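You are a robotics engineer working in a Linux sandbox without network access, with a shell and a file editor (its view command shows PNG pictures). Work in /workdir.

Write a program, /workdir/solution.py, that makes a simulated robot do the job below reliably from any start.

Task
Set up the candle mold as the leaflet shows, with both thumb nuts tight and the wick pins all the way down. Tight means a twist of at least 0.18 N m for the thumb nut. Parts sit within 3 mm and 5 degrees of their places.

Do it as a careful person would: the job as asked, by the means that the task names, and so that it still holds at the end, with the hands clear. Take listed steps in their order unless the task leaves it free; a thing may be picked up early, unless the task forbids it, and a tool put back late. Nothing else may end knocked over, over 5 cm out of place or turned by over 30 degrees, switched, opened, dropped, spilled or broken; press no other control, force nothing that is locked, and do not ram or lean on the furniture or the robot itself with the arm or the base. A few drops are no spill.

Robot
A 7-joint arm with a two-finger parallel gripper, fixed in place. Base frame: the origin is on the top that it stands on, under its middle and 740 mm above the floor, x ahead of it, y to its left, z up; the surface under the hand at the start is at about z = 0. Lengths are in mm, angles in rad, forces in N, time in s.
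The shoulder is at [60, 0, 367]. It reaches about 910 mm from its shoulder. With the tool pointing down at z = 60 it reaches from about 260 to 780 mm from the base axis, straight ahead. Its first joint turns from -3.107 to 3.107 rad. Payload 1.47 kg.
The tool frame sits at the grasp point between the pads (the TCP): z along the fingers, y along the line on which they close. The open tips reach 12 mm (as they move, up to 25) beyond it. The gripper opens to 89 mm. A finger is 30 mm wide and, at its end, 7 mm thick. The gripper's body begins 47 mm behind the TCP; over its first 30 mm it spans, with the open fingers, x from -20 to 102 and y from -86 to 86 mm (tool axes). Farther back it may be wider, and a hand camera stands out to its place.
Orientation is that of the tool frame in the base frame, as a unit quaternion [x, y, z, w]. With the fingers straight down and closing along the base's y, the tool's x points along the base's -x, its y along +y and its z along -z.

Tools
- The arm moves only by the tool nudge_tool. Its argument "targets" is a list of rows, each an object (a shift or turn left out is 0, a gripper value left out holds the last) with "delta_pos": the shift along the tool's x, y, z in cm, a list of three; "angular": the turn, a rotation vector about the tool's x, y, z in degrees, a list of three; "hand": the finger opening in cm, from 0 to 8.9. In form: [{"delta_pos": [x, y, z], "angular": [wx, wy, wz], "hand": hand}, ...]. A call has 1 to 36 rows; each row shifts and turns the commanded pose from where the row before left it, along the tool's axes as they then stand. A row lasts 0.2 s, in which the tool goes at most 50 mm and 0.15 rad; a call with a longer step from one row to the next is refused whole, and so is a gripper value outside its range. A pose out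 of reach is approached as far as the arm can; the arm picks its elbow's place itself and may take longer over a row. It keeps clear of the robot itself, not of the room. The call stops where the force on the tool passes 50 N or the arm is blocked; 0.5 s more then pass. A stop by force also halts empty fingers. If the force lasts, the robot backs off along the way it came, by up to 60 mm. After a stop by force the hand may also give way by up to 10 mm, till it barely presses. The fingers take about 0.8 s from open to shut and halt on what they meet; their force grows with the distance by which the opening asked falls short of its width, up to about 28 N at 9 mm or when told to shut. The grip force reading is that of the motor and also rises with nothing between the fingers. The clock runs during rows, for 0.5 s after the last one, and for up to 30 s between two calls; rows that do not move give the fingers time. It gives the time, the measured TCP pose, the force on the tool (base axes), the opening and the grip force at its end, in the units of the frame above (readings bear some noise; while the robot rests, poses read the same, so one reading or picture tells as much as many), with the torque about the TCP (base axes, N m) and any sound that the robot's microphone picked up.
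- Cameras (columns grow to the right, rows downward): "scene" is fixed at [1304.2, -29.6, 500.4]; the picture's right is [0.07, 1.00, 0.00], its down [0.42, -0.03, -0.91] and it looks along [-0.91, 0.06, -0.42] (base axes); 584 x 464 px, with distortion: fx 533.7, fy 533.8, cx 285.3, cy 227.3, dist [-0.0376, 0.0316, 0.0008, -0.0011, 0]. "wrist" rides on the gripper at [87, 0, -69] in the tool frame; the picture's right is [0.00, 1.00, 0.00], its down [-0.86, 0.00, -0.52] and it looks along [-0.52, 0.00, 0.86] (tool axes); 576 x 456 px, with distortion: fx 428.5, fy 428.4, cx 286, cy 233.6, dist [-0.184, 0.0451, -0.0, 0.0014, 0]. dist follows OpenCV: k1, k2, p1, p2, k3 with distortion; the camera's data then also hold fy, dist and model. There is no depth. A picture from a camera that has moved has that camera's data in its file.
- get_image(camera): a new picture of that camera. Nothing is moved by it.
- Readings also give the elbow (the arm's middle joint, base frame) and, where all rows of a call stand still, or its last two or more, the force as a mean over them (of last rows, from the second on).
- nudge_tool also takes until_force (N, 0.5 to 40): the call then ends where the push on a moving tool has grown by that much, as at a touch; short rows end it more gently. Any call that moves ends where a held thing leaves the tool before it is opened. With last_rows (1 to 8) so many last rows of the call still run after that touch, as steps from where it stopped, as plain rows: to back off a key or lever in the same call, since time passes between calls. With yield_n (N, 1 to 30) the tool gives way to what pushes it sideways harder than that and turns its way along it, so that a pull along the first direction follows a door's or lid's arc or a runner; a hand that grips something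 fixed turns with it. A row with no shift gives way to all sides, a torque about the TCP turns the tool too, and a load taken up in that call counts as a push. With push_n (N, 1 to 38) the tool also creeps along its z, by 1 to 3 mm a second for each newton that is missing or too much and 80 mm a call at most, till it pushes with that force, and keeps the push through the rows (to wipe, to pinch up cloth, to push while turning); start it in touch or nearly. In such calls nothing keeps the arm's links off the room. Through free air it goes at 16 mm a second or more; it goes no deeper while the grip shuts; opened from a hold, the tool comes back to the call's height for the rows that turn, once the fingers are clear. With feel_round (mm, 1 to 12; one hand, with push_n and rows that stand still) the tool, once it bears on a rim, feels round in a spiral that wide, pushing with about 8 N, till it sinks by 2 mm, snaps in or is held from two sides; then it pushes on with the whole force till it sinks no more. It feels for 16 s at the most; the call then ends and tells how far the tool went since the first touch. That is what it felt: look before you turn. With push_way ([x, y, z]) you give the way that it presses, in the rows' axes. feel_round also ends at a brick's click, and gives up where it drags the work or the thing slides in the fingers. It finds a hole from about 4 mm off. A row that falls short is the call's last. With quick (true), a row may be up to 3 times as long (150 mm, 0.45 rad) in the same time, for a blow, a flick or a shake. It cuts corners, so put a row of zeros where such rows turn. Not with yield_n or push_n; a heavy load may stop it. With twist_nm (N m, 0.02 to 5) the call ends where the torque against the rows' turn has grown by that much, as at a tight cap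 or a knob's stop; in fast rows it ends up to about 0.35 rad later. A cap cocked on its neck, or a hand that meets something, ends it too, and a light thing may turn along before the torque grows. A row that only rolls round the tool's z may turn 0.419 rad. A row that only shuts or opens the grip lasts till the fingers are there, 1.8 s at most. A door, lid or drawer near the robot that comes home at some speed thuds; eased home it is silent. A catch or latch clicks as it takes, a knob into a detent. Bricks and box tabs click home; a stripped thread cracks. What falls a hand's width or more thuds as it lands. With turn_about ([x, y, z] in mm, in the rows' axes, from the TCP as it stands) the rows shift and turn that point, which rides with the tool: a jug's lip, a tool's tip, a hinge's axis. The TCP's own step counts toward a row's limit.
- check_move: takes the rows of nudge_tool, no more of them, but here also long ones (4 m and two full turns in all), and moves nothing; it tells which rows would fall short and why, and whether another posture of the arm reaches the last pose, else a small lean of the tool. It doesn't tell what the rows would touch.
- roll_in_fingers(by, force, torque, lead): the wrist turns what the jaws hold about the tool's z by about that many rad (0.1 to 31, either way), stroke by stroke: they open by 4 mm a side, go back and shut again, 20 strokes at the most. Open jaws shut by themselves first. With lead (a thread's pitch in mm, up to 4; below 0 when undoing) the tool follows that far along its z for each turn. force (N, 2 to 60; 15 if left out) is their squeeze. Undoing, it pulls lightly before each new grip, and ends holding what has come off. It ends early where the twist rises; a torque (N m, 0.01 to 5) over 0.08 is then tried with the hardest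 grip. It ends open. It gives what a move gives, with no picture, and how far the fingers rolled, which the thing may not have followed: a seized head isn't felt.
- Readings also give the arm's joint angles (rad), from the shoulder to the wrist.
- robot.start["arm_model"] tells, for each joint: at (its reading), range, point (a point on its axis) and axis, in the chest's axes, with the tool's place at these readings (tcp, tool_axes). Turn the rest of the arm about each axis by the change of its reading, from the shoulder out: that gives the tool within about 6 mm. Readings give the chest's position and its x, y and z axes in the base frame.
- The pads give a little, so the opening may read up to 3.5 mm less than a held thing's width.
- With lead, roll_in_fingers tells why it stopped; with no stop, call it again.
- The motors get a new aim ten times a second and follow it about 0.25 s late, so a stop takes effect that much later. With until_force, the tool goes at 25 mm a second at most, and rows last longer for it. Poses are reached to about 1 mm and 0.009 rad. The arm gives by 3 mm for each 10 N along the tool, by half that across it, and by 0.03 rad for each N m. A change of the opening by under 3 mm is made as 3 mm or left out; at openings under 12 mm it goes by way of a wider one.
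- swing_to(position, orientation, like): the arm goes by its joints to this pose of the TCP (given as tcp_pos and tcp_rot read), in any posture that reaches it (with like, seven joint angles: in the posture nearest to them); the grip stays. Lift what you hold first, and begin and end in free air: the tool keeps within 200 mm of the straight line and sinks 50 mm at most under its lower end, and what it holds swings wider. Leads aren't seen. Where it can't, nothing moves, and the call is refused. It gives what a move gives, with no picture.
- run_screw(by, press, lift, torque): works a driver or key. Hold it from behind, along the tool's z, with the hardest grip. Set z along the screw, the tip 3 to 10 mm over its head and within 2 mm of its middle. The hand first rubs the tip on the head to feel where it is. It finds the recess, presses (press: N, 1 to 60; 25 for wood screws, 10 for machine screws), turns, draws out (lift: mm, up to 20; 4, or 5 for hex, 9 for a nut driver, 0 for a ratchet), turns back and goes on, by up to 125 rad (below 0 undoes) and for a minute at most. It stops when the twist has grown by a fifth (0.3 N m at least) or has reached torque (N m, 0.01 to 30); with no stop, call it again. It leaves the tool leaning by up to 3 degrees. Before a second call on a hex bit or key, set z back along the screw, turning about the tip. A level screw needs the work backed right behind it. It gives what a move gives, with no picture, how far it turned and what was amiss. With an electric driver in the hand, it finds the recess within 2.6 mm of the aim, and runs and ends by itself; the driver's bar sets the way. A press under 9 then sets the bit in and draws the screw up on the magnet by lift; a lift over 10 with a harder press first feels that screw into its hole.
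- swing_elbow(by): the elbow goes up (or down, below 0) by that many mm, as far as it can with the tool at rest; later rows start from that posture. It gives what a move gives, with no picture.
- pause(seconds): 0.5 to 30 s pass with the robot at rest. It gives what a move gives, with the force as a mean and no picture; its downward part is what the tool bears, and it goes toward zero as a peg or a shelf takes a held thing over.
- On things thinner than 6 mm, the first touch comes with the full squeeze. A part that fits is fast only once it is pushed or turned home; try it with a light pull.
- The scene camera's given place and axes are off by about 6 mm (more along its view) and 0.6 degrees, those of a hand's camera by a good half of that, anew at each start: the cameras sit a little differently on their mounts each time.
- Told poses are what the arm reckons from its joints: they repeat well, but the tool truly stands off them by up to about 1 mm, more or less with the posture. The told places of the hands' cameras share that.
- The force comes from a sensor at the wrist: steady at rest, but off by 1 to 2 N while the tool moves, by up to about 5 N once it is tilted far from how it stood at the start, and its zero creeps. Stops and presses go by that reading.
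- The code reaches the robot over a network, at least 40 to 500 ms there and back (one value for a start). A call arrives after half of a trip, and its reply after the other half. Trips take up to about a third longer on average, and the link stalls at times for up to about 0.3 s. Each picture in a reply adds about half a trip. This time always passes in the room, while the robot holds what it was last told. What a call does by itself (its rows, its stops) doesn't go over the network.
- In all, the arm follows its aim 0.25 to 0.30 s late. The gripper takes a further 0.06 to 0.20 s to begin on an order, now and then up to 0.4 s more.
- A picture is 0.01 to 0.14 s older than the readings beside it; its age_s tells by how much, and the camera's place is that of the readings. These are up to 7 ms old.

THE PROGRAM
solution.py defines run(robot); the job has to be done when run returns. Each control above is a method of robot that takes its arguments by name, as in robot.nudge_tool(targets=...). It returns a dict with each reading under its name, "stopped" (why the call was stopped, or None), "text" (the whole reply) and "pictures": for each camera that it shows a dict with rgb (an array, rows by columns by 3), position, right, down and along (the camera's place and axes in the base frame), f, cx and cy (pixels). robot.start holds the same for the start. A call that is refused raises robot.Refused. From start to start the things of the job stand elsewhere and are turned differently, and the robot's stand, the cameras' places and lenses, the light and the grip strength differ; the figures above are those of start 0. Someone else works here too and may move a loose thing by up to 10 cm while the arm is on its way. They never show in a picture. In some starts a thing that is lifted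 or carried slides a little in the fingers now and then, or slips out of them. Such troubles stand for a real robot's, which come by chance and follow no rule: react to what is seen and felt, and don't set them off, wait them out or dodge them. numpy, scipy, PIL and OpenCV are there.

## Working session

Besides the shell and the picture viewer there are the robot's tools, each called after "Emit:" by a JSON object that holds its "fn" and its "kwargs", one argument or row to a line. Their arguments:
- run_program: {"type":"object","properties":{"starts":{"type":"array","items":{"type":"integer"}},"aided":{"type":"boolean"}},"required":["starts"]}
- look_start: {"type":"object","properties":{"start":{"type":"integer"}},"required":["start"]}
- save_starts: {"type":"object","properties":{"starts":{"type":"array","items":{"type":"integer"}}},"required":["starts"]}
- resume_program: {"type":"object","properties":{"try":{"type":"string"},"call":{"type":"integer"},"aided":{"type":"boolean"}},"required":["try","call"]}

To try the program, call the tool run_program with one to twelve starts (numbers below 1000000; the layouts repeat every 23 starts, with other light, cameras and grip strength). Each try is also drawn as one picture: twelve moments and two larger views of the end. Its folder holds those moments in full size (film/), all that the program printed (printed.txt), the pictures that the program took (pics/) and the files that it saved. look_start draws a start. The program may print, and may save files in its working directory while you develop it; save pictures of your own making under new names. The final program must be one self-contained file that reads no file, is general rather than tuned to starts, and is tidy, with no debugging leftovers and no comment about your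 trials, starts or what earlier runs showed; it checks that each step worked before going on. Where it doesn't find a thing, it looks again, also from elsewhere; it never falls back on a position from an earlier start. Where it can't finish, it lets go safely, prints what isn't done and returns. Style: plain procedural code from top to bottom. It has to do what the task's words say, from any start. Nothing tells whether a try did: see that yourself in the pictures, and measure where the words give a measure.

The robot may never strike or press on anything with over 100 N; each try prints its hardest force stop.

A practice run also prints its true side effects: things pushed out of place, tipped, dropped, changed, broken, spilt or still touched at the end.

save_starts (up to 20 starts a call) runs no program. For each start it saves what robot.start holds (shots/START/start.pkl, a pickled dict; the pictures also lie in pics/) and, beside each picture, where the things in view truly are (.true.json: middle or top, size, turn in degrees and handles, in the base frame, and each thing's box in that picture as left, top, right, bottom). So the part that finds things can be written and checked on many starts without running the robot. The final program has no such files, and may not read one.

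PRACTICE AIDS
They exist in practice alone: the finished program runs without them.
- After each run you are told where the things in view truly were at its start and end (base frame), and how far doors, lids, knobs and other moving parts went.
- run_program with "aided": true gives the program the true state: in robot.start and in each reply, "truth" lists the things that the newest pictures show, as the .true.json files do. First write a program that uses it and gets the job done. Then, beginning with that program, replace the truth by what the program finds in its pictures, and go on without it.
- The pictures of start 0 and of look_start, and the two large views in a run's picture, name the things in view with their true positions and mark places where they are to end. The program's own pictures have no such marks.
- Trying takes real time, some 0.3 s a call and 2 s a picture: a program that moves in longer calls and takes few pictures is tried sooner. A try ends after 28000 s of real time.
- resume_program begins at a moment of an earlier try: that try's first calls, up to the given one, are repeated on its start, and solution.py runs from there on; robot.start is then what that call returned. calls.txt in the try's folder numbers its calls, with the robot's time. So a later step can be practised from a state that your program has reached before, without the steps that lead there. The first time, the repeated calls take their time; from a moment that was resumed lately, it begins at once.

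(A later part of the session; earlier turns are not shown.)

```bash
cd /workdir && ls && cat build.sh && wc -l src/*.py exp/*.py && cat src/a_head.py src/c_motion.py
```

```text
__pycache__
build.sh
dev
exp
pics
runs
shots
solution.py
src
start0
view
#!/bin/bash
# ./build.sh [final | JOB.pkl [EXPERIMENT.py]]
cd /workdir
if [ "$1" = final ]; then cat src/[a-y]_*.py | grep -v '^ *trace(' | grep -v '^ *checkpoint(' > solution.py
else
  cat src/[a-z]_*.py > solution.py
  [ -n "$1" ] && echo "_RESUME = '$(base64 -w0 $1)'" >> solution.py
  [ -n "$2" ] && cat $2 >> solution.py
fi
python3 -m py_compile solution.py && wc -l solution.py
  160 src/a_head.py
  350 src/b_vision.py
  140 src/c_motion.py
  229 src/d_world.py
  366 src/e_steps.py
   49 src/y_run.py
   63 src/z_dev.py
   30 exp/e1.py
    8 exp/e2.py
 1395 total
"""Sets up the candle mold: three tubes, the wick bridge, two thumb nuts, three wick pins.

Lengths are in mm and angles in rad. A pose is a 4 x 4 matrix. A part's frame lies in
the middle of its top with z up; the mold's frame lies on the bench under the square
plug, with x towards the hexagonal plug.
"""
import itertools

import cv2
import numpy as np
from scipy.ndimage import gaussian_filter1d, maximum_filter
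from scipy.optimize import least_squares
from scipy.spatial.transform import Rotation

# The parts: number of sides (0 if round), half width between the fingers, height.
SIDES = {"round tube": 0, "square tube": 4, "hexagonal tube": 6, "bridge": 2, "nut": 0, "pin": 0}
HALF = {"round tube": 25.0, "square tube": 23.5, "hexagonal tube": 24.5,
        "bridge": 13.0, "nut": 13.5, "pin": 8.0}
HEIGHT = {"round tube": 66.0, "square tube": 66.0, "hexagonal tube": 66.0,
          "bridge": 14.0, "nut": 15.0, "pin": 105.0}
TUBE_WALL = 2.55
BRIDGE_HALF_LENGTH = 140.0
PIN_HEAD = 26.0
PIN_PROFILE = ((5.6, 0.0), (8.0, -4.0), (8.0, -22.0), (4.5, -26.0))
PIN_SHAFT_RADIUS = 1.75
PIN_TOP_IN_BLOCK = 111.0

# The mold.
TUBES = {"round tube": -72.0, "square tube": 0.0, "hexagonal tube": 72.0}
STUDS = (-125.0, 125.0)
BRIDGE_HOLES = {-125.0: 3.4, -72.0: 2.3, 0.0: 2.3, 72.0: 2.3, 125.0: 3.4}
PLATE = (144.4, 42.0, 16.0)
PLUG_TOP = 29.2
STUD_TOP = 104.0
BRIDGE_TOP = 96.0
CLEAR_HEIGHT = 136.0

# The nuts: thread pitch, widest reading on two flats, way down once started, first turn, torques in N m.
PITCH, NUT_ON_FLATS, NUT_TRAVEL, FIRST_TURN, SNUG, TIGHT = 1.0, 25.4, 5.6, 2.8, 0.06, 0.28

# The robot.
SHOULDER = np.array([60.0, 0.0, 367.0])
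WRIST_BEHIND, WRIST_ASIDE, FULL_STRETCH = 246.7, 76.0, 648.8
CAMERA_PLACE = np.array([87.0, 0.0, -69.0])
CAMERA_SLANT = 0.543
STAND = np.array([[135, 212, 100], [-135, 212, 100], [-135, -140, 100], [135, -140, 100]], float)

# How deep the finger tips reach below a part's top, and how wide they open round it.
GRIP_DEPTH = {"round tube": 33.0, "square tube": 33.0, "hexagonal tube": 33.0,
              "bridge": 11.5, "nut": 12.5, "pin": 22.0}
OPENING = {"round tube": 64.0, "square tube": 61.0, "hexagonal tube": 63.0,
           "bridge": 37.0, "nut": 38.0, "pin": 30.0}
TILTS = (0, 0.15, -0.15, 0.3, -0.3, 0.42, -0.42, 0.54)
SEARCH = ((0, 0), (1, 0), (-1, 0), (0, 1), (0, -1), (2, 0), (-2, 0), (1, 1), (-1, -1), (1, -1), (-1, 1))

# Pictures are balanced so that the bench has this colour. The weights of red, green
# and blue below make a feature that falls from the inside of an outline to its outside.
BENCH_COLOUR = np.array([200.0, 150.0, 100.0])
RED = (1.0, -1.0, 0.0)
BLUE = (-1.0, 0.0, 1.0)
GREY = (-0.5, 0.0, 1.0)
YELLOW = (0.4, 0.4, -1.3)
HOLLOW = (0.0, -0.3, -0.7)
HOLE = (-0.3, -0.7, 0.0)
ANY_COLOUR = None

# How far a fit may take a part from its guessed pose: shifts, then turns, in its own axes.
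STANDING = np.array([30.0, 30.0, 0.01, 1e-4, 1e-4, 0.5])
CLOSE_BY = np.array([30.0, 30.0, 1.5, 1e-4, 1e-4, 0.5])
GRIPPED = np.array([3.0, 3.0, 0.2, 1e-4, 1e-4, 0.02])
ON_STUD = np.array([0.5, 0.5, 8.0, 1e-4, 1e-4, 1e-4])
SLID = np.array([8.0, 1.0, 8.0, 0.002, 0.1, 0.002])
MIN_FIT = {"round tube": 0.76, "square tube": 0.7, "hexagonal tube": 0.76, "bridge": 0.55, "nut": 0.7, "pin": 0.62}


# ---------------------------------------------------------------- geometry

def frame(position=(0, 0, 0), turn=(0, 0, 0)):
    pose = np.eye(4)
    pose[:3, :3] = Rotation.from_rotvec(turn).as_matrix()
    pose[:3, 3] = position
    return pose


def level(x, y, z, yaw=0.0):
    return frame((x, y, z), (0, 0, yaw))


def raised(pose, by):
    return frame((0, 0, by)) @ pose


def carry(pose, points):
    return np.asarray(points, float) @ pose[:3, :3].T + pose[:3, 3]


def between(first, second):
    """The second pose in the frame of the first."""
    return np.linalg.inv(first) @ second


def turn_of(pose):
    return Rotation.from_matrix(pose[:3, :3]).as_rotvec()


def heading(pose):
    return np.arctan2(-pose[0, 1], pose[1, 1])


def wrapped(angle, period=2 * np.pi):
    return (angle + period / 2) % period - period / 2


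def apart(first, second):
    return np.linalg.norm(first[:2, 3] - second[:2, 3])


def ring(sides, half, z, x=0.0, steps=40):
    """Corners of a circle, or of a polygon that has flats towards +y and -y."""
    count = sides or steps
    radius = half / np.cos(np.pi / count) if sides else half
    angles = np.pi / 2 + (np.arange(count) + 0.5) * 2 * np.pi / count
    return np.c_[x + radius * np.cos(angles), radius * np.sin(angles), np.full(count, z)]


def rectangle(half_x, half_y, z):
    return np.array([[half_x, half_y, z], [-half_x, half_y, z],
                     [-half_x, -half_y, z], [half_x, -half_y, z]])


def alike(kind, pose):
    """The poses in which the part stands the same."""
    count = SIDES[kind] or 24
    return [pose @ level(0, 0, 0, 2 * np.pi * index / count) for index in range(count)]


def turned_like(kind, pose, other):
    """Of the poses in which the part stands the same, the one that is turned most like the other."""
    turn = heading(between(pose, other))
    return pose @ level(0, 0, 0, turn - wrapped(turn, 2 * np.pi / SIDES[kind]) if SIDES[kind] else turn)


def finger_reach(opening):
    """How far the finger tips stand beyond the TCP; they swing on 55 mm links."""
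    return np.sqrt(55.0 ** 2 - (opening / 2 - 9.0) ** 2) - 30.0


def hand_boxes(opening):
    """The hand as boxes (lowest corner, highest corner) in the tool frame, fingers first."""
    tip, inner = finger_reach(opening), opening / 2
    boxes = []
    for half_x, thickness, far, near in ((15, 7.5, 0, 13), (15, 16, 13, 48),
                                         (18, 29, 48, 62), (15, 43, 62, 105)):
        boxes.append([[-half_x, inner, tip - near], [half_x, inner + thickness, tip - far]])
        boxes.append([[-half_x, -inner - thickness, tip - near], [half_x, -inner, tip - far]])
    boxes += [[[-24, -53, -77], [24, 53, -47]], [[-40, -53, -150], [40, 53, -77]],
              [[-48, -55, -300], [48, 55, -150]], [[66, -18, -100], [112, 18, -47]],
              [[24, -8, -135], [90, 8, -80]]]
    return np.array(boxes, float)



# ---------------------------------------------------------------- moving

def hand_pose(position, facing, tilt=0.0):
    """The tool pointing down with its camera on the side it faces; tilt swings the fingers that way."""
    return level(*position, facing) @ frame(turn=(np.pi, 0, 0)) @ frame(turn=(0, tilt, 0))


def bearing(position):
    return np.arctan2(position[1] - SHOULDER[1], position[0] - SHOULDER[0])


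def distance_out(position):
    return np.hypot(position[0] - SHOULDER[0], position[1] - SHOULDER[1])


def spot_at(angle, distance, z=0.0):
    return np.array([SHOULDER[0] + distance * np.cos(angle), SHOULDER[1] + distance * np.sin(angle), z])


def wrist_roll(pose):
    """The last joint's angle, which is 0 with the camera on the side away from the robot."""
    return wrapped(bearing(pose[:3, 3]) - heading(pose) - np.pi)


def no_lower(pose, height):
    return raised(pose, max(0.0, height - pose[2, 3]))


def stretch(pose):
    """How far the wrist is from the shoulder when the tool stands at this pose."""
    arm = carry(pose, (0, 0, -WRIST_BEHIND)) - SHOULDER
    along = arm @ pose[:3, 2]
    return np.hypot(along, np.sqrt(arm @ arm - along ** 2) - WRIST_ASIDE)


def rows_along(start, poses, pace):
    rows = []
    for goal in poses:
        shift, turn = goal[:3, 3] - start[:3, 3], turn_of(between(start, goal))
        turn_pace = 0.36 if np.linalg.norm(turn[:2]) < 1e-6 and np.linalg.norm(shift) < 1e-6 else 0.13
        count = int(np.ceil(max(np.linalg.norm(shift) / pace, np.linalg.norm(turn) / turn_pace) - 1e-6))
        for index in range(count):
            axes = (start @ frame(turn=turn * index / count))[:3, :3]
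            rows.append({"delta_pos": (shift @ axes / count / 10).tolist(),
                         "angular": np.degrees(turn / count).tolist()})
        start = goal
    return rows


def note(job, reply):
    """Takes in a reply's readings."""
    job["tool"] = frame(reply["tcp_pos"], Rotation.from_quat(reply["tcp_rot"]).as_rotvec())
    job["opening"] = reply["grip_width"]
    job["reply"] = reply
    return reply


def move(job, poses, pace=35.0, rest=0, opening=None):
    """Moves through free air by way of the poses, then rests for so many rows."""
    rows = rows_along(job["aim"], poses, pace) + [{}] * rest
    if opening is not None:
        rows.insert(0, {"hand": opening / 10})
    for first in range(0, len(rows), 36):
        reply = note(job, job["robot"].nudge_tool(targets=rows[first:first + 36]))
        if reply["stopped"]:
            job["aim"] = job["tool"]
            raise RuntimeError(f"a move was stopped: {reply['stopped']}")
    job["aim"] = poses[-1]
    if np.linalg.norm(job["tool"][:3, 3] - job["aim"][:3, 3]) > 12:
        job["aim"] = job["tool"]
        raise RuntimeError("the arm fell short of its aim")


def swing(job, goal):
    """Goes to the goal by the joints, into the posture with the elbow straight up."""
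    like = [bearing(goal[:3, 3]), 0, 0, 2.2, 0, 0.9, wrist_roll(goal)]
    reply = note(job, job["robot"].swing_to(position=goal[:3, 3].tolist(), like=[float(angle) for angle in like],
                                            orientation=Rotation.from_matrix(goal[:3, :3]).as_quat().tolist()))
    job["aim"] = job["tool"] if reply["stopped"] else goal
    if reply["stopped"]:
        raise RuntimeError(f"a swing was stopped: {reply['stopped']}")


def travel(job, goal, height=CLEAR_HEIGHT + 30, opening=None):
    """Goes up to the height, over to the goal and down to it, and comes to rest there."""
    if job["aim"][2, 3] < height - 1:
        move(job, [no_lower(job["aim"], height)])
    swing(job, no_lower(goal, height))
    move(job, [goal], rest=3, opening=opening)


def reachable(job, goal):
    reply = job["robot"].check_move(targets=rows_along(job["aim"], [goal], 6)[:36] or [{}])
    trace("  check", reply["text"][:150])
    return not reply.get("would fall short")


def feel_way(job, by, force, pace=4.0):
    """Moves straight up by so much (down, below 0) and tells whether a touch ended the move."""
    goal = raised(job["aim"], by)
    rows = rows_along(job["aim"], [goal], max(pace, abs(by) / 35))
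    reply = note(job, job["robot"].nudge_tool(targets=rows, until_force=force))
    job["aim"] = raised(goal, job["tool"][2, 3] - goal[2, 3]) if reply["stopped"] else goal
    return bool(reply["stopped"])


def settle(job, goal, points, tolerance):
    """Comes at the goal anew until the points, which ride with the tool, stand over their places."""
    for attempt in range(16):
        move(job, [raised(goal, 4) @ frame(turn=(0, 0, 0.03)), goal], 8, rest=3)
        errors = (carry(job["tool"], points) - carry(goal, points))[:, :2]
        if np.linalg.norm(errors, axis=1).max() < tolerance * (1 + attempt / 12):
            return
        error = between(goal, job["tool"])
        job["aim"] = goal @ frame(error[:3, 3] / 4, turn_of(error) / 4)


def set_opening(job, opening):
    note(job, job["robot"].nudge_tool(targets=[{"hand": opening / 10}]))


def photograph(job):
    view = make_view(job["robot"].get_image(camera="wrist")["pictures"]["wrist"])
    view["pose"] = view["told"] @ job["camera error"]
    view["tool"] = job["tool"]
    view["fingers"] = hand_boxes(job["opening"])[:8]
    return view


def look_at(job, point, distance, roll=0.0):
    """A picture of the point: from straight above if it is far out, else with the tool upright."""
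    tilt = 0.0 if roll else np.interp(distance_out(point), (350, 560), (0, CAMERA_SLANT))
    sight = np.array([-np.sin(CAMERA_SLANT), 0, np.cos(CAMERA_SLANT)])
    pose = hand_pose(point, bearing(point) - roll, tilt) @ frame(-distance * sight - CAMERA_PLACE)
    place = pose[:3, 3]
    pose[:3, 3] = spot_at(bearing(place), np.clip(distance_out(place), 290, 680 + 120 * tilt), place[2])
    travel(job, pose)
    return photograph(job)
```

```bash
cd /workdir && cat src/d_world.py
```

```text
# ---------------------------------------------------------------- what stands where

def fit_mold(views, guess):
    """The mold's pose and the hand camera's mounting error that together explain all views.

    Also returns the share of the mold's outline that fits.
    """
    slack = np.array([50, 50, 0.5, 3, 3, 3, 0.006, 0.006, 0.006])
    scaled = np.zeros(9)

    def unpack(scaled):
        values = scaled * slack
        error = frame(values[3:6], values[6:])
        return guess @ level(*values[:2], 0, values[2]), error, [dict(view, pose=view["told"] @ error) for view in views]

    for reach in (32, 24, 12, 6, 3, 2):
        mold, error, moved = unpack(scaled)
        edges = [find_edges(view, "mold", mold, reach) for view in moved]
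        found = np.concatenate([edge[3] for edge in edges])
        if found.sum() < 60:
            return mold, error, 0.0

        def errors(scaled):
            mold, _, moved = unpack(scaled)
            return np.concatenate([misfit(view, mold, edge) for view, edge in zip(moved, edges)])

        scaled = least_squares(lambda trial: np.r_[softened(errors(trial)[found], reach / 3), 2 * trial],
                               scaled, method="lm", xtol=1e-5, ftol=1e-5).x
    return *unpack(scaled)[:2], np.mean(found & (abs(errors(scaled)) < 1.2))


def find_mold(job):
    """Finds the mold, and learns from views all round it how the hand camera really sits."""
    hints = guess_mold(make_view(job["robot"].start["pictures"]["scene"]), (300, 150), 750)
    spots = [pose[:3, 3] for pose in hints]
    spots += [spot_at(angle, 500) for angle in (0, 0.7, 1.4, -0.7, -1.4)]
    for spot in spots:
        views = [look_at(job, spot, 440)]
        for guess in guess_mold(views[0], spot, 350):
            middle = raised(guess, STUD_TOP + 16)[:3, 3]
            poses = [hand_pose(middle, bearing(middle) - roll) for roll in (-2.35, -0.8, 0.8, 2.35)]
            travel(job, poses[0])
            views.append(photograph(job))
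            for pose in poses[1:]:
                move(job, [pose], rest=4)
                views.append(photograph(job))
            mold, error, fitting = max((fit_mold(views, pose) for pose in (guess, guess @ level(0, 0, 0, np.pi))),
                                       key=lambda result: result[2])
            trace("mold", mold[:2, 3], np.degrees(heading(mold)), error[:3, 3], turn_of(error) * 1000, fitting)
            if fitting > 0.6:
                job["mold"], job["camera error"] = mold, error
                return [dict(view, pose=view["told"] @ error) for view in views]
    raise RuntimeError("the mold was not found")


def same_thing(kind, pose, other_kind, other):
    return (kind == other_kind or kind in TUBES and other_kind in TUBES) and apart(pose, other) < 1.8 * HALF[kind]


def behind_leaflet(job, pose):
    if job["leaflet"] is None:
        return False
    first, second = job["leaflet"]
    return np.cross(first - pose[:3, 3], first - second)[2] < 0


def update_parts(job, views, centre, reach):
    """Matches the loose parts with what the views show round the centre; returns those that were seen."""
    loose = [part for part in job["parts"] if not part["placed"] and part is not job["held"]]
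    sightings = [sighting for view in views for kind in SIDES if any(part["kind"] == kind for part in loose)
                 for sighting in find_standing(view, kind, centre, reach)]
    things = [(part["kind"], part["pose"]) for part in job["parts"] if part["placed"]]
    seen, strays = [], []
    for _, kind, pose in sorted(sightings, key=lambda sighting: -sighting[0]):
        if behind_leaflet(job, pose) or any(same_thing(kind, pose, *thing) for thing in things):
            continue
        things.append((kind, pose))
        known = [part for part in loose if part["kind"] == kind and part["pose"] is not None
                 and apart(part["pose"], pose) < 12]
        if known:
            known[0]["pose"] = turned_like(kind, pose, known[0]["pose"])
            seen.append(known[0]["name"])
        else:
            strays.append((kind, pose))
    for kind, pose in strays:
        unseen = [part for part in loose if part["kind"] == kind and part["name"] not in seen
                  and (part["pose"] is None or apart(part["pose"], pose) < 130)]
        if unseen:
            part = min(unseen, key=lambda part: 130 if part["pose"] is None else apart(part["pose"], pose))
            part["pose"] = pose
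            seen.append(part["name"])
            trace("  found", part["name"], pose[:2, 3], np.degrees(heading(pose)))
    return seen


def survey(job, views=()):
    """Looks over the bench round the mold, and again from other sides while a loose part is missing."""
    loose = [part for part in job["parts"] if not part["placed"]]
    for part in loose:
        part["pose"] = None
    set_opening(job, 89)
    rounds = [([(-180, -140), (-180, 90), (180, 90), (180, -140)], 0.0),
              ([(330, 80), (330, -130), (0, -260), (-330, -130), (-330, 80), (0, 110)], 0.0),
              ([(-200, 100), (200, 100), (200, -160), (-200, -160)], 1.2),
              ([(-200, -160), (200, -160), (200, 100), (-200, 100)], -1.2)]
    for spots, roll in rounds:
        views = [*views, *(look_at(job, carry(job["mold"], (x, y, 0)), 470 if roll else 440, roll) for x, y in spots)]
        if job["leaflet"] is None:
            job["leaflet"] = find_leaflet(views, job["mold"])
        update_parts(job, views, job["mold"][:2, 3], 480)
        if all(part["pose"] is not None for part in loose):
            break
        views = []
    if not job["block"]:
        job["block"] = [part["pose"] for part in loose if part["kind"] == "pin" and part["pose"] is not None]


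# ---------------------------------------------------------------- planning a grip

def walls(pose, outline):
    """Points on the upright walls from an outline down to the bench."""
    corners = carry(pose, outline)
    rim = np.vstack([np.linspace(first, second, 1 + int(np.linalg.norm(second - first) / 5), endpoint=False)
                     for first, second in zip(corners, np.roll(corners, -1, axis=0))])
    return np.vstack([rim - (0, 0, down) for down in np.arange(0, rim[:, 2].max(), 7)])


def footprint(kind):
    return rectangle(BRIDGE_HALF_LENGTH, HALF[kind], 0) if kind == "bridge" else ring(SIDES[kind], HALF[kind], 0, steps=16)


def obstacles(job, left_out):
    """Points on everything that the hand has to keep clear of, but for one part."""
    mold = job["mold"]
    points = [walls(np.eye(4), STAND), walls(mold, rectangle(*PLATE)), walls(mold, rectangle(166, 11, 6))]
    points += [walls(mold, ring(0, 3.5, STUD_TOP, x, 6)) for x in STUDS]
    points += [walls(mold, ring(0, 26, PLUG_TOP, x, 12)) for x in TUBES.values()]
    points += [walls(pose, ring(0, 32, 41 - PIN_TOP_IN_BLOCK, steps=16)) for pose in job["block"]]
    points += [walls(part["pose"], footprint(part["kind"])) for part in job["parts"]
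               if part is not left_out and part["pose"] is not None]
    if job["leaflet"] is not None:
        first, second = job["leaflet"]
        along = (second - first) / np.linalg.norm(second - first)
        back = np.cross((0, 0, 1), along)
        foot = np.linspace(first - 30 * along, second + 30 * along, 50) - 5 * back
        points += [foot + z * (0.42 * back + (0, 0, 1)) for z in range(0, 280, 10)]
    return np.vstack(points)


def clearance(tool, boxes, points):
    local = carry(np.linalg.inv(tool), points).astype(np.float32)
    local = local[(abs(local[:, :2] - (30, 0)) < (105, 95)).all(axis=1)]
    gaps = np.maximum(np.maximum(boxes[:, None, 0] - local, local - boxes[:, None, 1]), 0)
    return np.sqrt((gaps ** 2).sum(axis=2).min(initial=400))


def lifted_clear(kind, pose):
    """The part's pose once it is high enough to pass over everything on the bench."""
    return no_lower(pose, CLEAR_HEIGHT + HEIGHT[kind])


def awkwardness(kind, pose, grip, points):
    """How awkward it is to grip or release the part at this pose; infinite where it can't be done."""
    tool = pose @ grip
    stretches = [stretch(step @ grip) for step in np.linspace(pose, lifted_clear(kind, pose), 4)]
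    near, far = min(stretches), max(stretches)
    roll = abs(wrist_roll(tool))
    if far > FULL_STRETCH - 4 or near < 172 or roll > 2.85:
        return np.inf
    room = clearance(tool, np.vstack([hand_boxes(OPENING[kind]), hand_boxes(2 * HALF[kind])[:2]]), points)
    if room < 1.5:
        return np.inf
    return (0.3 * max(0, 10 - room) + 0.05 * max(0, far - 625) + 0.03 * max(0, 230 - near)
            + 0.15 * roll + max(0, roll - 2.2))


def grip_on(kind, tilt, offset):
    """The tool's pose in the frame of the part that it grips."""
    pad = GRIP_DEPTH[kind] / 2
    middle = -GRIP_DEPTH[kind] + pad * np.cos(tilt) + 15 * abs(np.sin(tilt))
    return hand_pose((offset, 0, middle), 0, tilt) @ frame((0, 0, pad - finger_reach(2 * HALF[kind])))


def grips_for(part, fitting):
    """Grips on the part with their costs: for fitting it to the mold, or else for just moving it."""
    kind = part["kind"]
    tilts = {"nut": TILTS[:1], "bridge": TILTS[:3]}.get(kind, TILTS) if fitting else TILTS
    offsets = (0, 40, -40, 80, -80, 120, -120) if kind == "bridge" and not fitting else (0,)
    return [(3 * abs(tilt) + abs(offset) / 30, grip_on(kind, tilt, offset)) for tilt in tilts for offset in offsets]


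def easiest(job, part, poses, grip, points):
    """Of the poses and those in which the part stands the same, the least awkward in this grip, after its cost."""
    ways = [(awkwardness(part["kind"], turned, grip, points), turned)
            for pose in poses for turned in alike(part["kind"], pose)
            if not any(np.allclose(turned @ grip, tool, atol=(0.2, 0.2, 0.2, 15)) for tool in job["barred"])]
    return min(ways, key=lambda way: way[0], default=(np.inf, None))


def plan_grip(job, part, goals, grips):
    """The least awkward way to take the part to one of the goals: its pose, the grip and the goal, or None."""
    points = obstacles(job, part)
    best, plan = np.inf, None
    for cost, grip in grips:
        if cost < best:
            taking, pose = easiest(job, part, [part["pose"]], grip, points)
            leaving, goal = easiest(job, part, goals if cost + taking < best else [], grip, points)
            if cost + taking + leaving < best:
                best, plan = cost + taking + leaving, (pose, grip, goal)
    trace("  plan", part["name"], best, *([] if plan is None else ["tilt", np.arcsin(plan[1][2, 0]), "at", plan[1][:3, 3], "rolls", wrist_roll(plan[0] @ plan[1]), wrist_roll(plan[2] @ plan[1])]))
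    return plan


def free_places(job, part):
    """The roomiest places in easy reach where the part could stand for a while."""
    kind, points = part["kind"], obstacles(job, part)[::3, :2]
    near = job["tool"] if part["pose"] is None else part["pose"]
    places = []
    for x, y, yaw in itertools.product(range(-250, 301, 25), range(-270, 131, 25),
                                       (0, 0.5, -0.5, np.pi / 2) if kind == "bridge" else (0,)):
        pose = job["mold"] @ level(x, y, HEIGHT[kind], yaw)
        if 330 < distance_out(pose[:3, 3]) < 640 and not behind_leaflet(job, pose):
            local = abs((points - pose[:2, 3]) @ pose[:2, :2]) - (BRIDGE_HALF_LENGTH - 25 if kind == "bridge" else 0, 0)
            room = np.linalg.norm(np.maximum(local, 0), axis=1).min()
            if room > HALF[kind] + 25:
                places.append((apart(pose, near) / 15 + abs(y) / 15 - min(room, 90), len(places), pose))
    return [pose for *_, pose in sorted(places)[:3]]
```

```bash
cd /workdir && cat src/e_steps.py src/y_run.py src/z_dev.py exp/e2.py
```

```text
# ---------------------------------------------------------------- taking and putting down

def carrying_height(job):
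    """The height of the TCP at which the held part passes over everything on the bench."""
    return CLEAR_HEIGHT + HEIGHT[job["held"]["kind"]] + np.linalg.inv(job["in hand"])[2, 3]


def tool_for(job, goal):
    return goal @ np.linalg.inv(job["in hand"])


def held_above(job, goal):
    return (job["tool"] @ job["in hand"])[2, 3] - goal[2, 3]


def fingers_on(job, kind):
    return abs(job["opening"] - 2 * HALF[kind] + 1) < 3


def hover_over(job, part, grip):
    """Brings the open hand over the part, and tells whether things there stand as they were last seen."""
    planned = part["pose"]
    before = [(other, other["pose"]) for other in job["parts"] if other["pose"] is not None]
    try:
        travel(job, lifted_clear(part["kind"], planned) @ grip, opening=89)
        in_reach = reachable(job, planned @ grip)
    except job["robot"].Refused:
        in_reach = False
    if not in_reach:
        job["barred"].append(planned @ grip)
        return False
    if part["name"] not in update_parts(job, [photograph(job)], planned[:2, 3], 150):
        if part["name"] not in update_parts(job, [look_at(job, planned[:3, 3], 400)], planned[:2, 3], 200):
            part["pose"] = None
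        return False
    trace("  seen", between(planned, part["pose"])[:3, 3], turn_of(between(planned, part["pose"])))
    return (all(apart(other["pose"], pose) < 6 for other, pose in before)
            and np.linalg.norm(turn_of(between(planned, part["pose"]))) < 0.1)


def find_flats(job, part, grip):
    """Grips a nut anew till the pads lie on two of its eight flats: on its corners it rolls when it is turned."""
    first, points = part["pose"], obstacles(job, part)
    off = np.pi / 8 - np.arccos(min(1.0, job["opening"] / (2 * HALF["nut"] - 0.1)))
    for turn in (off, -off):
        pose = first @ level(0, 0, 0, turn)
        if job["opening"] > NUT_ON_FLATS and awkwardness("nut", pose, grip, points) < np.inf:
            trace("  regrip", job["opening"], turn)
            set_opening(job, OPENING["nut"])
            move(job, [pose @ grip], rest=1)
            set_opening(job, 0)
            part["pose"] = pose


def close_on(job, part, grip):
    """Goes down round the part as it was last seen, grips it, looks how it sits in the fingers and lifts it."""
    kind = part["kind"]
    grasp = part["pose"] @ grip
    move(job, [lifted_clear(kind, part["pose"]) @ grip], opening=OPENING[kind])
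    if feel_way(job, grasp[2, 3] - job["aim"][2, 3], 5):
        if "blocked" in job["reply"]["stopped"]:
            job["barred"].append(grasp)
        raise RuntimeError(f"the hand met something on its way to the {part['name']}")
    move(job, [grasp], rest=1)
    set_opening(job, 0)
    if not fingers_on(job, kind):
        raise RuntimeError(f"the fingers did not close on the {part['name']}")
    if kind == "nut" and grasp[2, 2] < -0.999:
        find_flats(job, part, grip)
    pose, fitting, _ = fit_part(photograph(job), kind, part["pose"], GRIPPED, (12, 6, 3, 2))
    trace("  gripped", job["opening"], "moved", between(part["pose"], pose)[:3, 3], "off", between(job["tool"] @ np.linalg.inv(grip), pose)[:3, 3], "fit", fitting)
    if fitting < 0.5:
        raise RuntimeError(f"the {part['name']} does not sit well in the fingers")
    job["held"], job["in hand"] = part, between(job["tool"], pose)
    move(job, [raised(job["aim"], 45 if kind == "pin" else 20)], 8)
    move(job, [no_lower(job["aim"], carrying_height(job))])


def pick_up(job, part, goal):
    """Lifts the part in a grip that suits the goal and returns the goal, turned to suit the grip.

    A part that can't be gripped that way where it stands is first put down in a better place.
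    Without a goal that is all that is done.
    """
    kind = part["kind"]
    for _ in range(12):
        if part["pose"] is None:
            survey(job)
        if part["pose"] is None:
            raise RuntimeError(f"the {part['name']} was not found")
        plan = goal is not None and plan_grip(job, part, [goal], grips_for(part, True))
        direct = bool(plan)
        plan = plan or plan_grip(job, part, free_places(job, part), grips_for(part, False))
        if not plan:
            raise RuntimeError(f"there is no room to grip the {part['name']}")
        part["pose"], grip, target = plan
        if not hover_over(job, part, grip):
            continue
        close_on(job, part, grip)
        if direct and not (kind == "nut" and job["opening"] > NUT_ON_FLATS):
            return target
        put_down(job)
        if goal is None:
            return None
    raise RuntimeError(f"the {part['name']} could not be picked up")


def check_hold(job):
    """Makes sure that the part is still held, and notes it if it has slid in the fingers."""
    kind = job["held"]["kind"]
    if not fingers_on(job, kind):
        raise RuntimeError(f"the {job['held']['name']} slipped out of the fingers")
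    view, expected = photograph(job), job["tool"] @ job["in hand"]
    unmoved = fit_part(view, kind, expected, GRIPPED / 10, (3, 2))[1]
    trace("  in hand", unmoved)
    if unmoved < 0.65:
        pose, fitting, _ = max((fit_part(view, kind, raised(expected, -drop), SLID, (12, 6, 3, 2))
                                for drop in np.arange(-3, GRIP_DEPTH[kind], 3)), key=lambda fit: fit[1])
        trace("  slid?", between(expected, pose)[:3, 3], turn_of(between(expected, pose)) * 1000, fitting)
        if fitting > max(0.5, unmoved + 0.15):
            job["in hand"] = between(job["tool"], pose)


def release(job):
    """Opens the fingers and takes the hand up."""
    part, job["held"] = job["held"], None
    part["pose"] = job["tool"] @ job["in hand"]
    set_opening(job, OPENING[part["kind"]])
    move(job, [raised(job["aim"], GRIP_DEPTH[part["kind"]])], 10)
    move(job, [no_lower(job["aim"], CLEAR_HEIGHT + 30)], rest=4)


def put_down(job):
    """Sets the held part on the bench where there is room."""
    part, grip = job["held"], np.linalg.inv(job["in hand"])
    cost, place = easiest(job, part, free_places(job, part), grip, obstacles(job, part))
    if cost == np.inf:
        raise RuntimeError(f"there is no room to put the {part['name']} down")
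    travel(job, raised(tool_for(job, place), 110), carrying_height(job))
    check_hold(job)
    move(job, [raised(tool_for(job, place), 110)])
    touched = feel_way(job, -100, 4) or feel_way(job, -16, 4, 1.0)
    check_hold(job)
    trace("  put down", touched, held_above(job, place))
    if not touched or held_above(job, place) > 12:
        raise RuntimeError(f"the {part['name']} could not be put down")
    release(job)
    part["pose"] = place


def recover(job):
    """Gets the hand clear and empty after something has gone wrong."""
    part = job["held"]
    if part is not None and not fingers_on(job, part["kind"]):
        job["held"], part["pose"], part["fell"] = None, None, True
    if job["held"] is None:
        set_opening(job, min(job["opening"] + 12, 89))
        move(job, [no_lower(job["aim"], CLEAR_HEIGHT + 30)], 15)
    else:
        move(job, [no_lower(job["aim"], carrying_height(job))], 15)
        put_down(job)


# ---------------------------------------------------------------- tubes and bridge

def confirm(job, part, goal, view):
    """Tells whether the view shows the part at its goal, and notes that."""
    pose, fitting, shown = fit_part(view, part["kind"], goal, CLOSE_BY, (6, 3, 2))
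    trace("  confirm", part["name"], between(goal, pose)[:3, 3], np.degrees(heading(between(goal, pose))), "fit", fitting, shown)
    part["placed"] = bool(fitting > MIN_FIT[part["kind"]] - 0.1 and shown > 0.4
                          and np.linalg.norm(pose[:3, 3] - goal[:3, 3]) < 3)
    if part["placed"]:
        part["pose"] = raised(turned_like(part["kind"], pose, goal), goal[2, 3] - pose[2, 3])
    return part["placed"]


def fit_over(job, goal, entry, points, tolerance, force):
    """Lowers the held part onto its seat. It first meets the mold at entry above the goal;
    the points, in its own frame, are those that have to find their way."""
    travel(job, raised(tool_for(job, goal), entry + 20), carrying_height(job))
    check_hold(job)
    for x, y in SEARCH:
        above = raised(tool_for(job, goal @ level(2.5 * tolerance * x, 2.5 * tolerance * y, 0)), entry + 5)
        settle(job, above, carry(job["in hand"], points), tolerance)
        feel_way(job, -10, 5, 1.0) or feel_way(job, -entry, force, 2.0)
        check_hold(job)
        trace("  seat", x, y, held_above(job, goal), job["reply"]["ft_force"])
        if held_above(job, goal) < 2.5:
            return
        move(job, [raised(job["aim"], entry + 5 - held_above(job, goal))], 4)
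    raise RuntimeError(f"the {job['held']['name']} did not go onto its place")


def tube_place(job, kind):
    return job["mold"] @ level(TUBES[kind], 0, PLATE[2] + HEIGHT[kind])


def make_room(job, bridge):
    """Lays the bridge aside if the tubes, once they stand, would leave no room to grip it."""
    parts = [dict(part, pose=tube_place(job, part["kind"])) if part["kind"] in TUBES else part for part in job["parts"]]
    if bridge["pose"] is not None and not plan_grip(dict(job, parts=parts), bridge,
                                                    [job["mold"] @ level(0, 0, BRIDGE_TOP)], grips_for(bridge, True)):
        pick_up(job, bridge, None)


def seat(job, part, goal, entry, points, tolerance, force):
    if part["pose"] is None and confirm(job, part, goal, look_at(job, goal[:3, 3], 260)):
        return
    goal = pick_up(job, part, goal)
    fit_over(job, goal, entry, points, tolerance, force)
    release(job)
    if not confirm(job, part, goal, photograph(job)):
        part["pose"] = None
        raise RuntimeError(f"the {part['name']} does not sit in its place")


def seat_tube(job, part):
    kind = part["kind"]
    seat(job, part, tube_place(job, kind), PLUG_TOP - PLATE[2], [(0, 0, -HEIGHT[kind])], 0.6, 8)


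def seat_bridge(job, part):
    seat(job, part, job["mold"] @ level(0, 0, BRIDGE_TOP), STUD_TOP - BRIDGE_TOP + HEIGHT["bridge"],
         [(x, 0, -HEIGHT["bridge"]) for x in STUDS], 0.45, 12)


# ---------------------------------------------------------------- thumb nuts

def catch_thread(job, goal):
    """Sets the held nut on its stud and turns it, till a light pull no longer lifts it off."""
    entry = STUD_TOP - BRIDGE_TOP
    goal = goal @ level(0, 0, 0, wrist_roll(tool_for(job, goal)) + FIRST_TURN / 2)
    height = carrying_height(job)
    for x, y in SEARCH[:7]:
        travel(job, raised(tool_for(job, goal), entry + 14), height)
        check_hold(job)
        if job["opening"] > NUT_ON_FLATS + 0.3 or job["in hand"][2, 2] > -0.9985:
            raise RuntimeError(f"the {job['held']['name']} sits askew in the fingers")
        centre, height = job["in hand"][:3, 3] * (1, 1, 0), 0
        settle(job, raised(tool_for(job, goal @ level(2 * x, 2 * y, 0)), entry + 2.5), [centre], 0.6)
        rows = [{}] * 7 + [{"angular": [0, 0, np.degrees(FIRST_TURN / 10)]}] * 10 + [{}]
        reply = note(job, job["robot"].nudge_tool(targets=rows, turn_about=centre.tolist(), push_n=4))
        job["aim"] = job["tool"]
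        trace("  nut turned", between(goal, job["tool"] @ job["in hand"])[:3, 3], reply["ft_force"], reply["stopped"])
        pulled = feel_way(job, 14, 11, 1.0)
        trace("  nut pulled", pulled, held_above(job, goal), job["reply"]["ft_force"])
        if pulled and fingers_on(job, "nut") and held_above(job, goal) < entry:
            return
    raise RuntimeError(f"the {job['held']['name']} did not catch the thread")


def nut_on_stud(job, part, pose, view):
    """Tells whether the view shows the nut on its stud, and notes how high it stands."""
    found, fitting, _ = fit_part(view, "nut", pose, ON_STUD, (16, 8, 4, 2))
    trace("  nut at", between(pose, found)[:2, 3], found[2, 3] - BRIDGE_TOP - HEIGHT["nut"], fitting)
    part["placed"] = bool(fitting > 0.65 and apart(found, pose) < 4.5)
    part["pose"] = raised(pose, found[2, 3] - pose[2, 3]) if part["placed"] else None
    return part["placed"]


def start_nut(job, part, x):
    goal = job["mold"] @ level(x, 0, BRIDGE_TOP + HEIGHT["nut"])
    started = raised(goal, NUT_TRAVEL)
    if part["pose"] is None and nut_on_stud(job, part, started, look_at(job, goal[:3, 3], 220)):
        return
    catch_thread(job, raised(pick_up(job, part, started), -NUT_TRAVEL))
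    started[:2, 3] = (job["tool"] @ job["in hand"])[:2, 3]
    release(job)
    if not nut_on_stud(job, part, started, photograph(job)):
        raise RuntimeError(f"the {part['name']} does not sit on its stud")


def roll_nut(job, by, torque):
    """Turns the nut between the fingers by so much; returns how far it went if the twist ended that, else None."""
    rolled = 0.0
    for _ in range(6):
        reply = note(job, job["robot"].roll_in_fingers(by=float(np.clip(by - rolled, -31, 31)), torque=torque,
                                                       lead=float(np.copysign(PITCH, by))))
        job["aim"] = job["tool"]
        trace("  rolled", reply["fingers rolled"], reply["strokes"], reply["stopped"], job["tool"][:3, 3], reply["time_s"])
        rolled += reply["fingers rolled"]
        if reply["stopped"] and "twist" not in reply["stopped"]:
            raise RuntimeError(f"a nut could not be turned: {reply['stopped']}")
        if reply["stopped"]:
            return rolled
        if abs(by - rolled) < 0.5:
            break
    return None


def turn_nut(job, part, turns):
    """Takes a nut on its stud through the turns, each (angle, torque), and returns what the last one gave."""
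    pose = part["pose"]
    grasp = hand_pose(pose[:3, 3] + (0, 0, 13.5), bearing(pose[:3, 3]))
    travel(job, raised(grasp, 22), opening=OPENING["nut"])
    if feel_way(job, -22, 5):
        raise RuntimeError(f"the hand met something on its way to the {part['name']}")
    results = [roll_nut(job, *turn) for turn in turns]
    set_opening(job, OPENING["nut"])
    move(job, [raised(job["aim"], 22)], 8, rest=3)
    if not nut_on_stud(job, part, raised(pose, -2), photograph(job)):
        part["pose"] = pose
        raise RuntimeError(f"the {part['name']} does not sit on its stud")
    return results[-1]


def tighten_nuts(job, first, second):
    """A nut that bears down alone levers the bridge's other end up, so both are brought close to it first."""
    if first["pose"][2, 3] > BRIDGE_TOP + HEIGHT["nut"] + NUT_TRAVEL - 2:
        turn_nut(job, first, [(4 * np.pi, SNUG)])
    turn_nut(job, second, [(60, SNUG), (-4.5, TIGHT)])
    for count, part in enumerate((first, second) * 3):
        rolled = turn_nut(job, part, [(60, TIGHT)])
        if rolled is None:
            raise RuntimeError(f"the {part['name']} does not come tight")
        if count > 1 and rolled < 1.0:
            break
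    if max(first["pose"][2, 3], second["pose"][2, 3]) > BRIDGE_TOP + HEIGHT["nut"] + 2.5:
        raise RuntimeError("a nut is tight before it is down on the bridge")


# ---------------------------------------------------------------- wick pins

def seat_pin(job, part, x):
    goal = pick_up(job, part, job["parts"][3]["pose"] @ level(x, 0, PIN_HEAD))
    entry = HEIGHT["pin"] - PIN_HEAD
    travel(job, raised(tool_for(job, goal), entry + 20), carrying_height(job))
    check_hold(job)
    tip = carry(job["in hand"], [(0, 0, -HEIGHT["pin"])])

    def peck(dx, dy):
        above = raised(tool_for(job, goal @ level(dx, dy, 0)), entry + 3)
        settle(job, above, tip, 0.6)
        at = carry(np.linalg.inv(goal), carry(job["tool"], tip))[0]
        touched = feel_way(job, -8, 3, 1.0)
        end = carry(np.linalg.inv(goal), carry(job["tool"], tip))[0]
        trace("  peck", dx, dy, at[:2], "->", end[:2], held_above(job, goal) - entry, touched, job["reply"]["ft_force"])
        move(job, [raised(job["aim"], entry + 4 - held_above(job, goal))], 4)
        return None if touched else end[:2]

    hits = [hit for dx in range(-5, 6) if (hit := peck(dx, 0)) is not None]
    if not hits:
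        hits = [hit for dy in (1.5, -1.5) for dx in (-4.5, -3, -1.5, 0, 1.5, 3, 4.5) if (hit := peck(dx, dy)) is not None]
    cx, cy = np.mean(hits, axis=0)
    hits += [hit for dy in (-3, -2, -1, 1, 2, 3) if (hit := peck(cx, cy + dy)) is not None]
    cx, cy = np.mean(hits, axis=0)
    trace("  centre", cx, cy)
    settle(job, raised(tool_for(job, goal @ level(cx, cy, 0)), entry + 3), tip, 0.5)
    photograph(job)
    feel_way(job, -13, 3, 1.0)
    job["in hand"] = job["in hand"] @ frame((0, 0, -13)) @ frame(turn=(-cy / 85, cx / 85, 0)) @ frame((0, 0, 13))
    move(job, [raised(tool_for(job, goal), entry - 10)], 2, rest=2)
    trace("  straight", job["reply"]["ft_force"])
    for k in range(14):
        touched = feel_way(job, -6, 10, 1.5)
        trace("  down", held_above(job, goal), touched, job["reply"]["ft_force"])
        if touched:
            break
    for force in (15, 25):
        touched = feel_way(job, -20, force, 1.0)
        trace("  down", held_above(job, goal), touched, job["reply"]["ft_force"])
    release(job)
    confirm(job, part, goal, photograph(job))
    part["placed"] = True


def steps_of(job):
    tubes, bridge, nuts, pins = job["parts"][:3], job["parts"][3], job["parts"][4:6], job["parts"][6:]
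    steps = [("making room for the tubes", make_room, bridge)]
    steps += [(f"standing the {tube['name']} on its plug", seat_tube, tube) for tube in tubes]
    steps += [("laying the bridge over the studs", seat_bridge, bridge)]
    steps += [(f"starting the {nut['name']} on its stud", start_nut, nut, x) for nut, x in zip(nuts, STUDS)]
    steps += [("tightening the nuts", tighten_nuts, *nuts)]
    steps += [(f"pushing the {pin['name']} down", seat_pin, pin, x) for pin, x in zip(pins, TUBES.values())]
    return steps


def succeeds(job, step, *arguments):
    try:
        step(job, *arguments)
    except (RuntimeError, job["robot"].Refused) as trouble:
        print(f"Trouble: {trouble}")
        trace("!!", trouble)
        return False
    return True


def do_steps(job, first=0):
    steps = steps_of(job)
    for index in range(first, len(steps)):
        checkpoint(job, index)
        for _ in range(6):
            if succeeds(job, *steps[index][1:]):
                break
            any(succeeds(job, recover) for _ in range(3))
        else:
            print("Not done: " + "; ".join(step[0] for step in steps[index:]))
            return
    print("The mold is set up.")


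def run(robot):
    names = [*TUBES, "bridge", "first nut", "second nut", "first pin", "second pin", "third pin"]
    parts = [{"name": name, "kind": name if name in SIDES else name.split()[1], "pose": None, "placed": False, "fell": False}
             for name in names]
    job = {"robot": robot, "camera error": np.eye(4), "parts": parts, "held": None, "leaflet": None,
           "block": [], "barred": []}
    note(job, robot.start)
    job["aim"] = job["tool"]
    angle = bearing(job["tool"][:3, 3])
    travel(job, hand_pose(spot_at(angle, 420, 380), angle), 380)
    survey(job, find_mold(job))
    do_steps(job)


import pickle, time, base64
np.set_printoptions(suppress=True, precision=2, linewidth=200)
_log = []
_base = 0
_RESUME = None


def trace(*things):
    with open("trace.txt", "a") as file:
        print(f"[{_base + len(_log)}]", *[f"{t:.2f}" if isinstance(t, float) else t for t in things], file=file)


def checkpoint(job, name):
    state = {k: v for k, v in job.items() if k != "robot"}
    state["reply"] = {k: v for k, v in job["reply"].items() if k not in ("pictures", "truth")}
    call = _base + len(_log)
    pickle.dump((call, name, state), open(f"job_{call}.pkl", "wb"))
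    pickle.dump((job["mold"], job["camera error"]), open("cal.pkl", "wb"))
    trace("==", name, "t", job["reply"]["time_s"])


class _Spy:
    def __init__(self, robot):
        self._robot, self.start, self.Refused = robot, robot.start, robot.Refused

    def __getattr__(self, name):
        def call(**arguments):
            try:
                reply = getattr(self._robot, name)(**arguments)
            except self.Refused as refusal:
                _log.append(("refused " + name, arguments, {"text": str(refusal)}))
                raise
            slim = dict(reply)
            slim["pictures"] = {k: {a: b for a, b in v.items() if a != "rgb"} for k, v in reply.get("pictures", {}).items()}
            _log.append((name, arguments, slim))
            return reply
        return call


_run = run


def run(robot):
    global _base
    began = time.process_time()
    try:
        if _RESUME:
            _base, name, job = pickle.loads(base64.b64decode(_RESUME))
            job["robot"] = _Spy(robot)
            pickle.dump((job["mold"], job["camera error"]), open("cal.pkl", "wb"))
            pickle.dump(job["reply"], open("first.pkl", "wb"))
            globals().get("_experiment", do_steps)(job, name)
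        else:
            _run(_Spy(robot))
    except Exception:
        import traceback
        trace(traceback.format_exc())
        print("CRASH", traceback.format_exc().splitlines()[-1])
    finally:
        pickle.dump(_log, open("log.pkl", "wb"))
        print("cpu", round(time.process_time() - began), "calls", len(_log), "pictures", sum(c[0] == "get_image" for c in _log))


_steps = steps_of


def steps_of(job):
    steps = _steps(job)
    return steps[:5] + steps[8:10]
```

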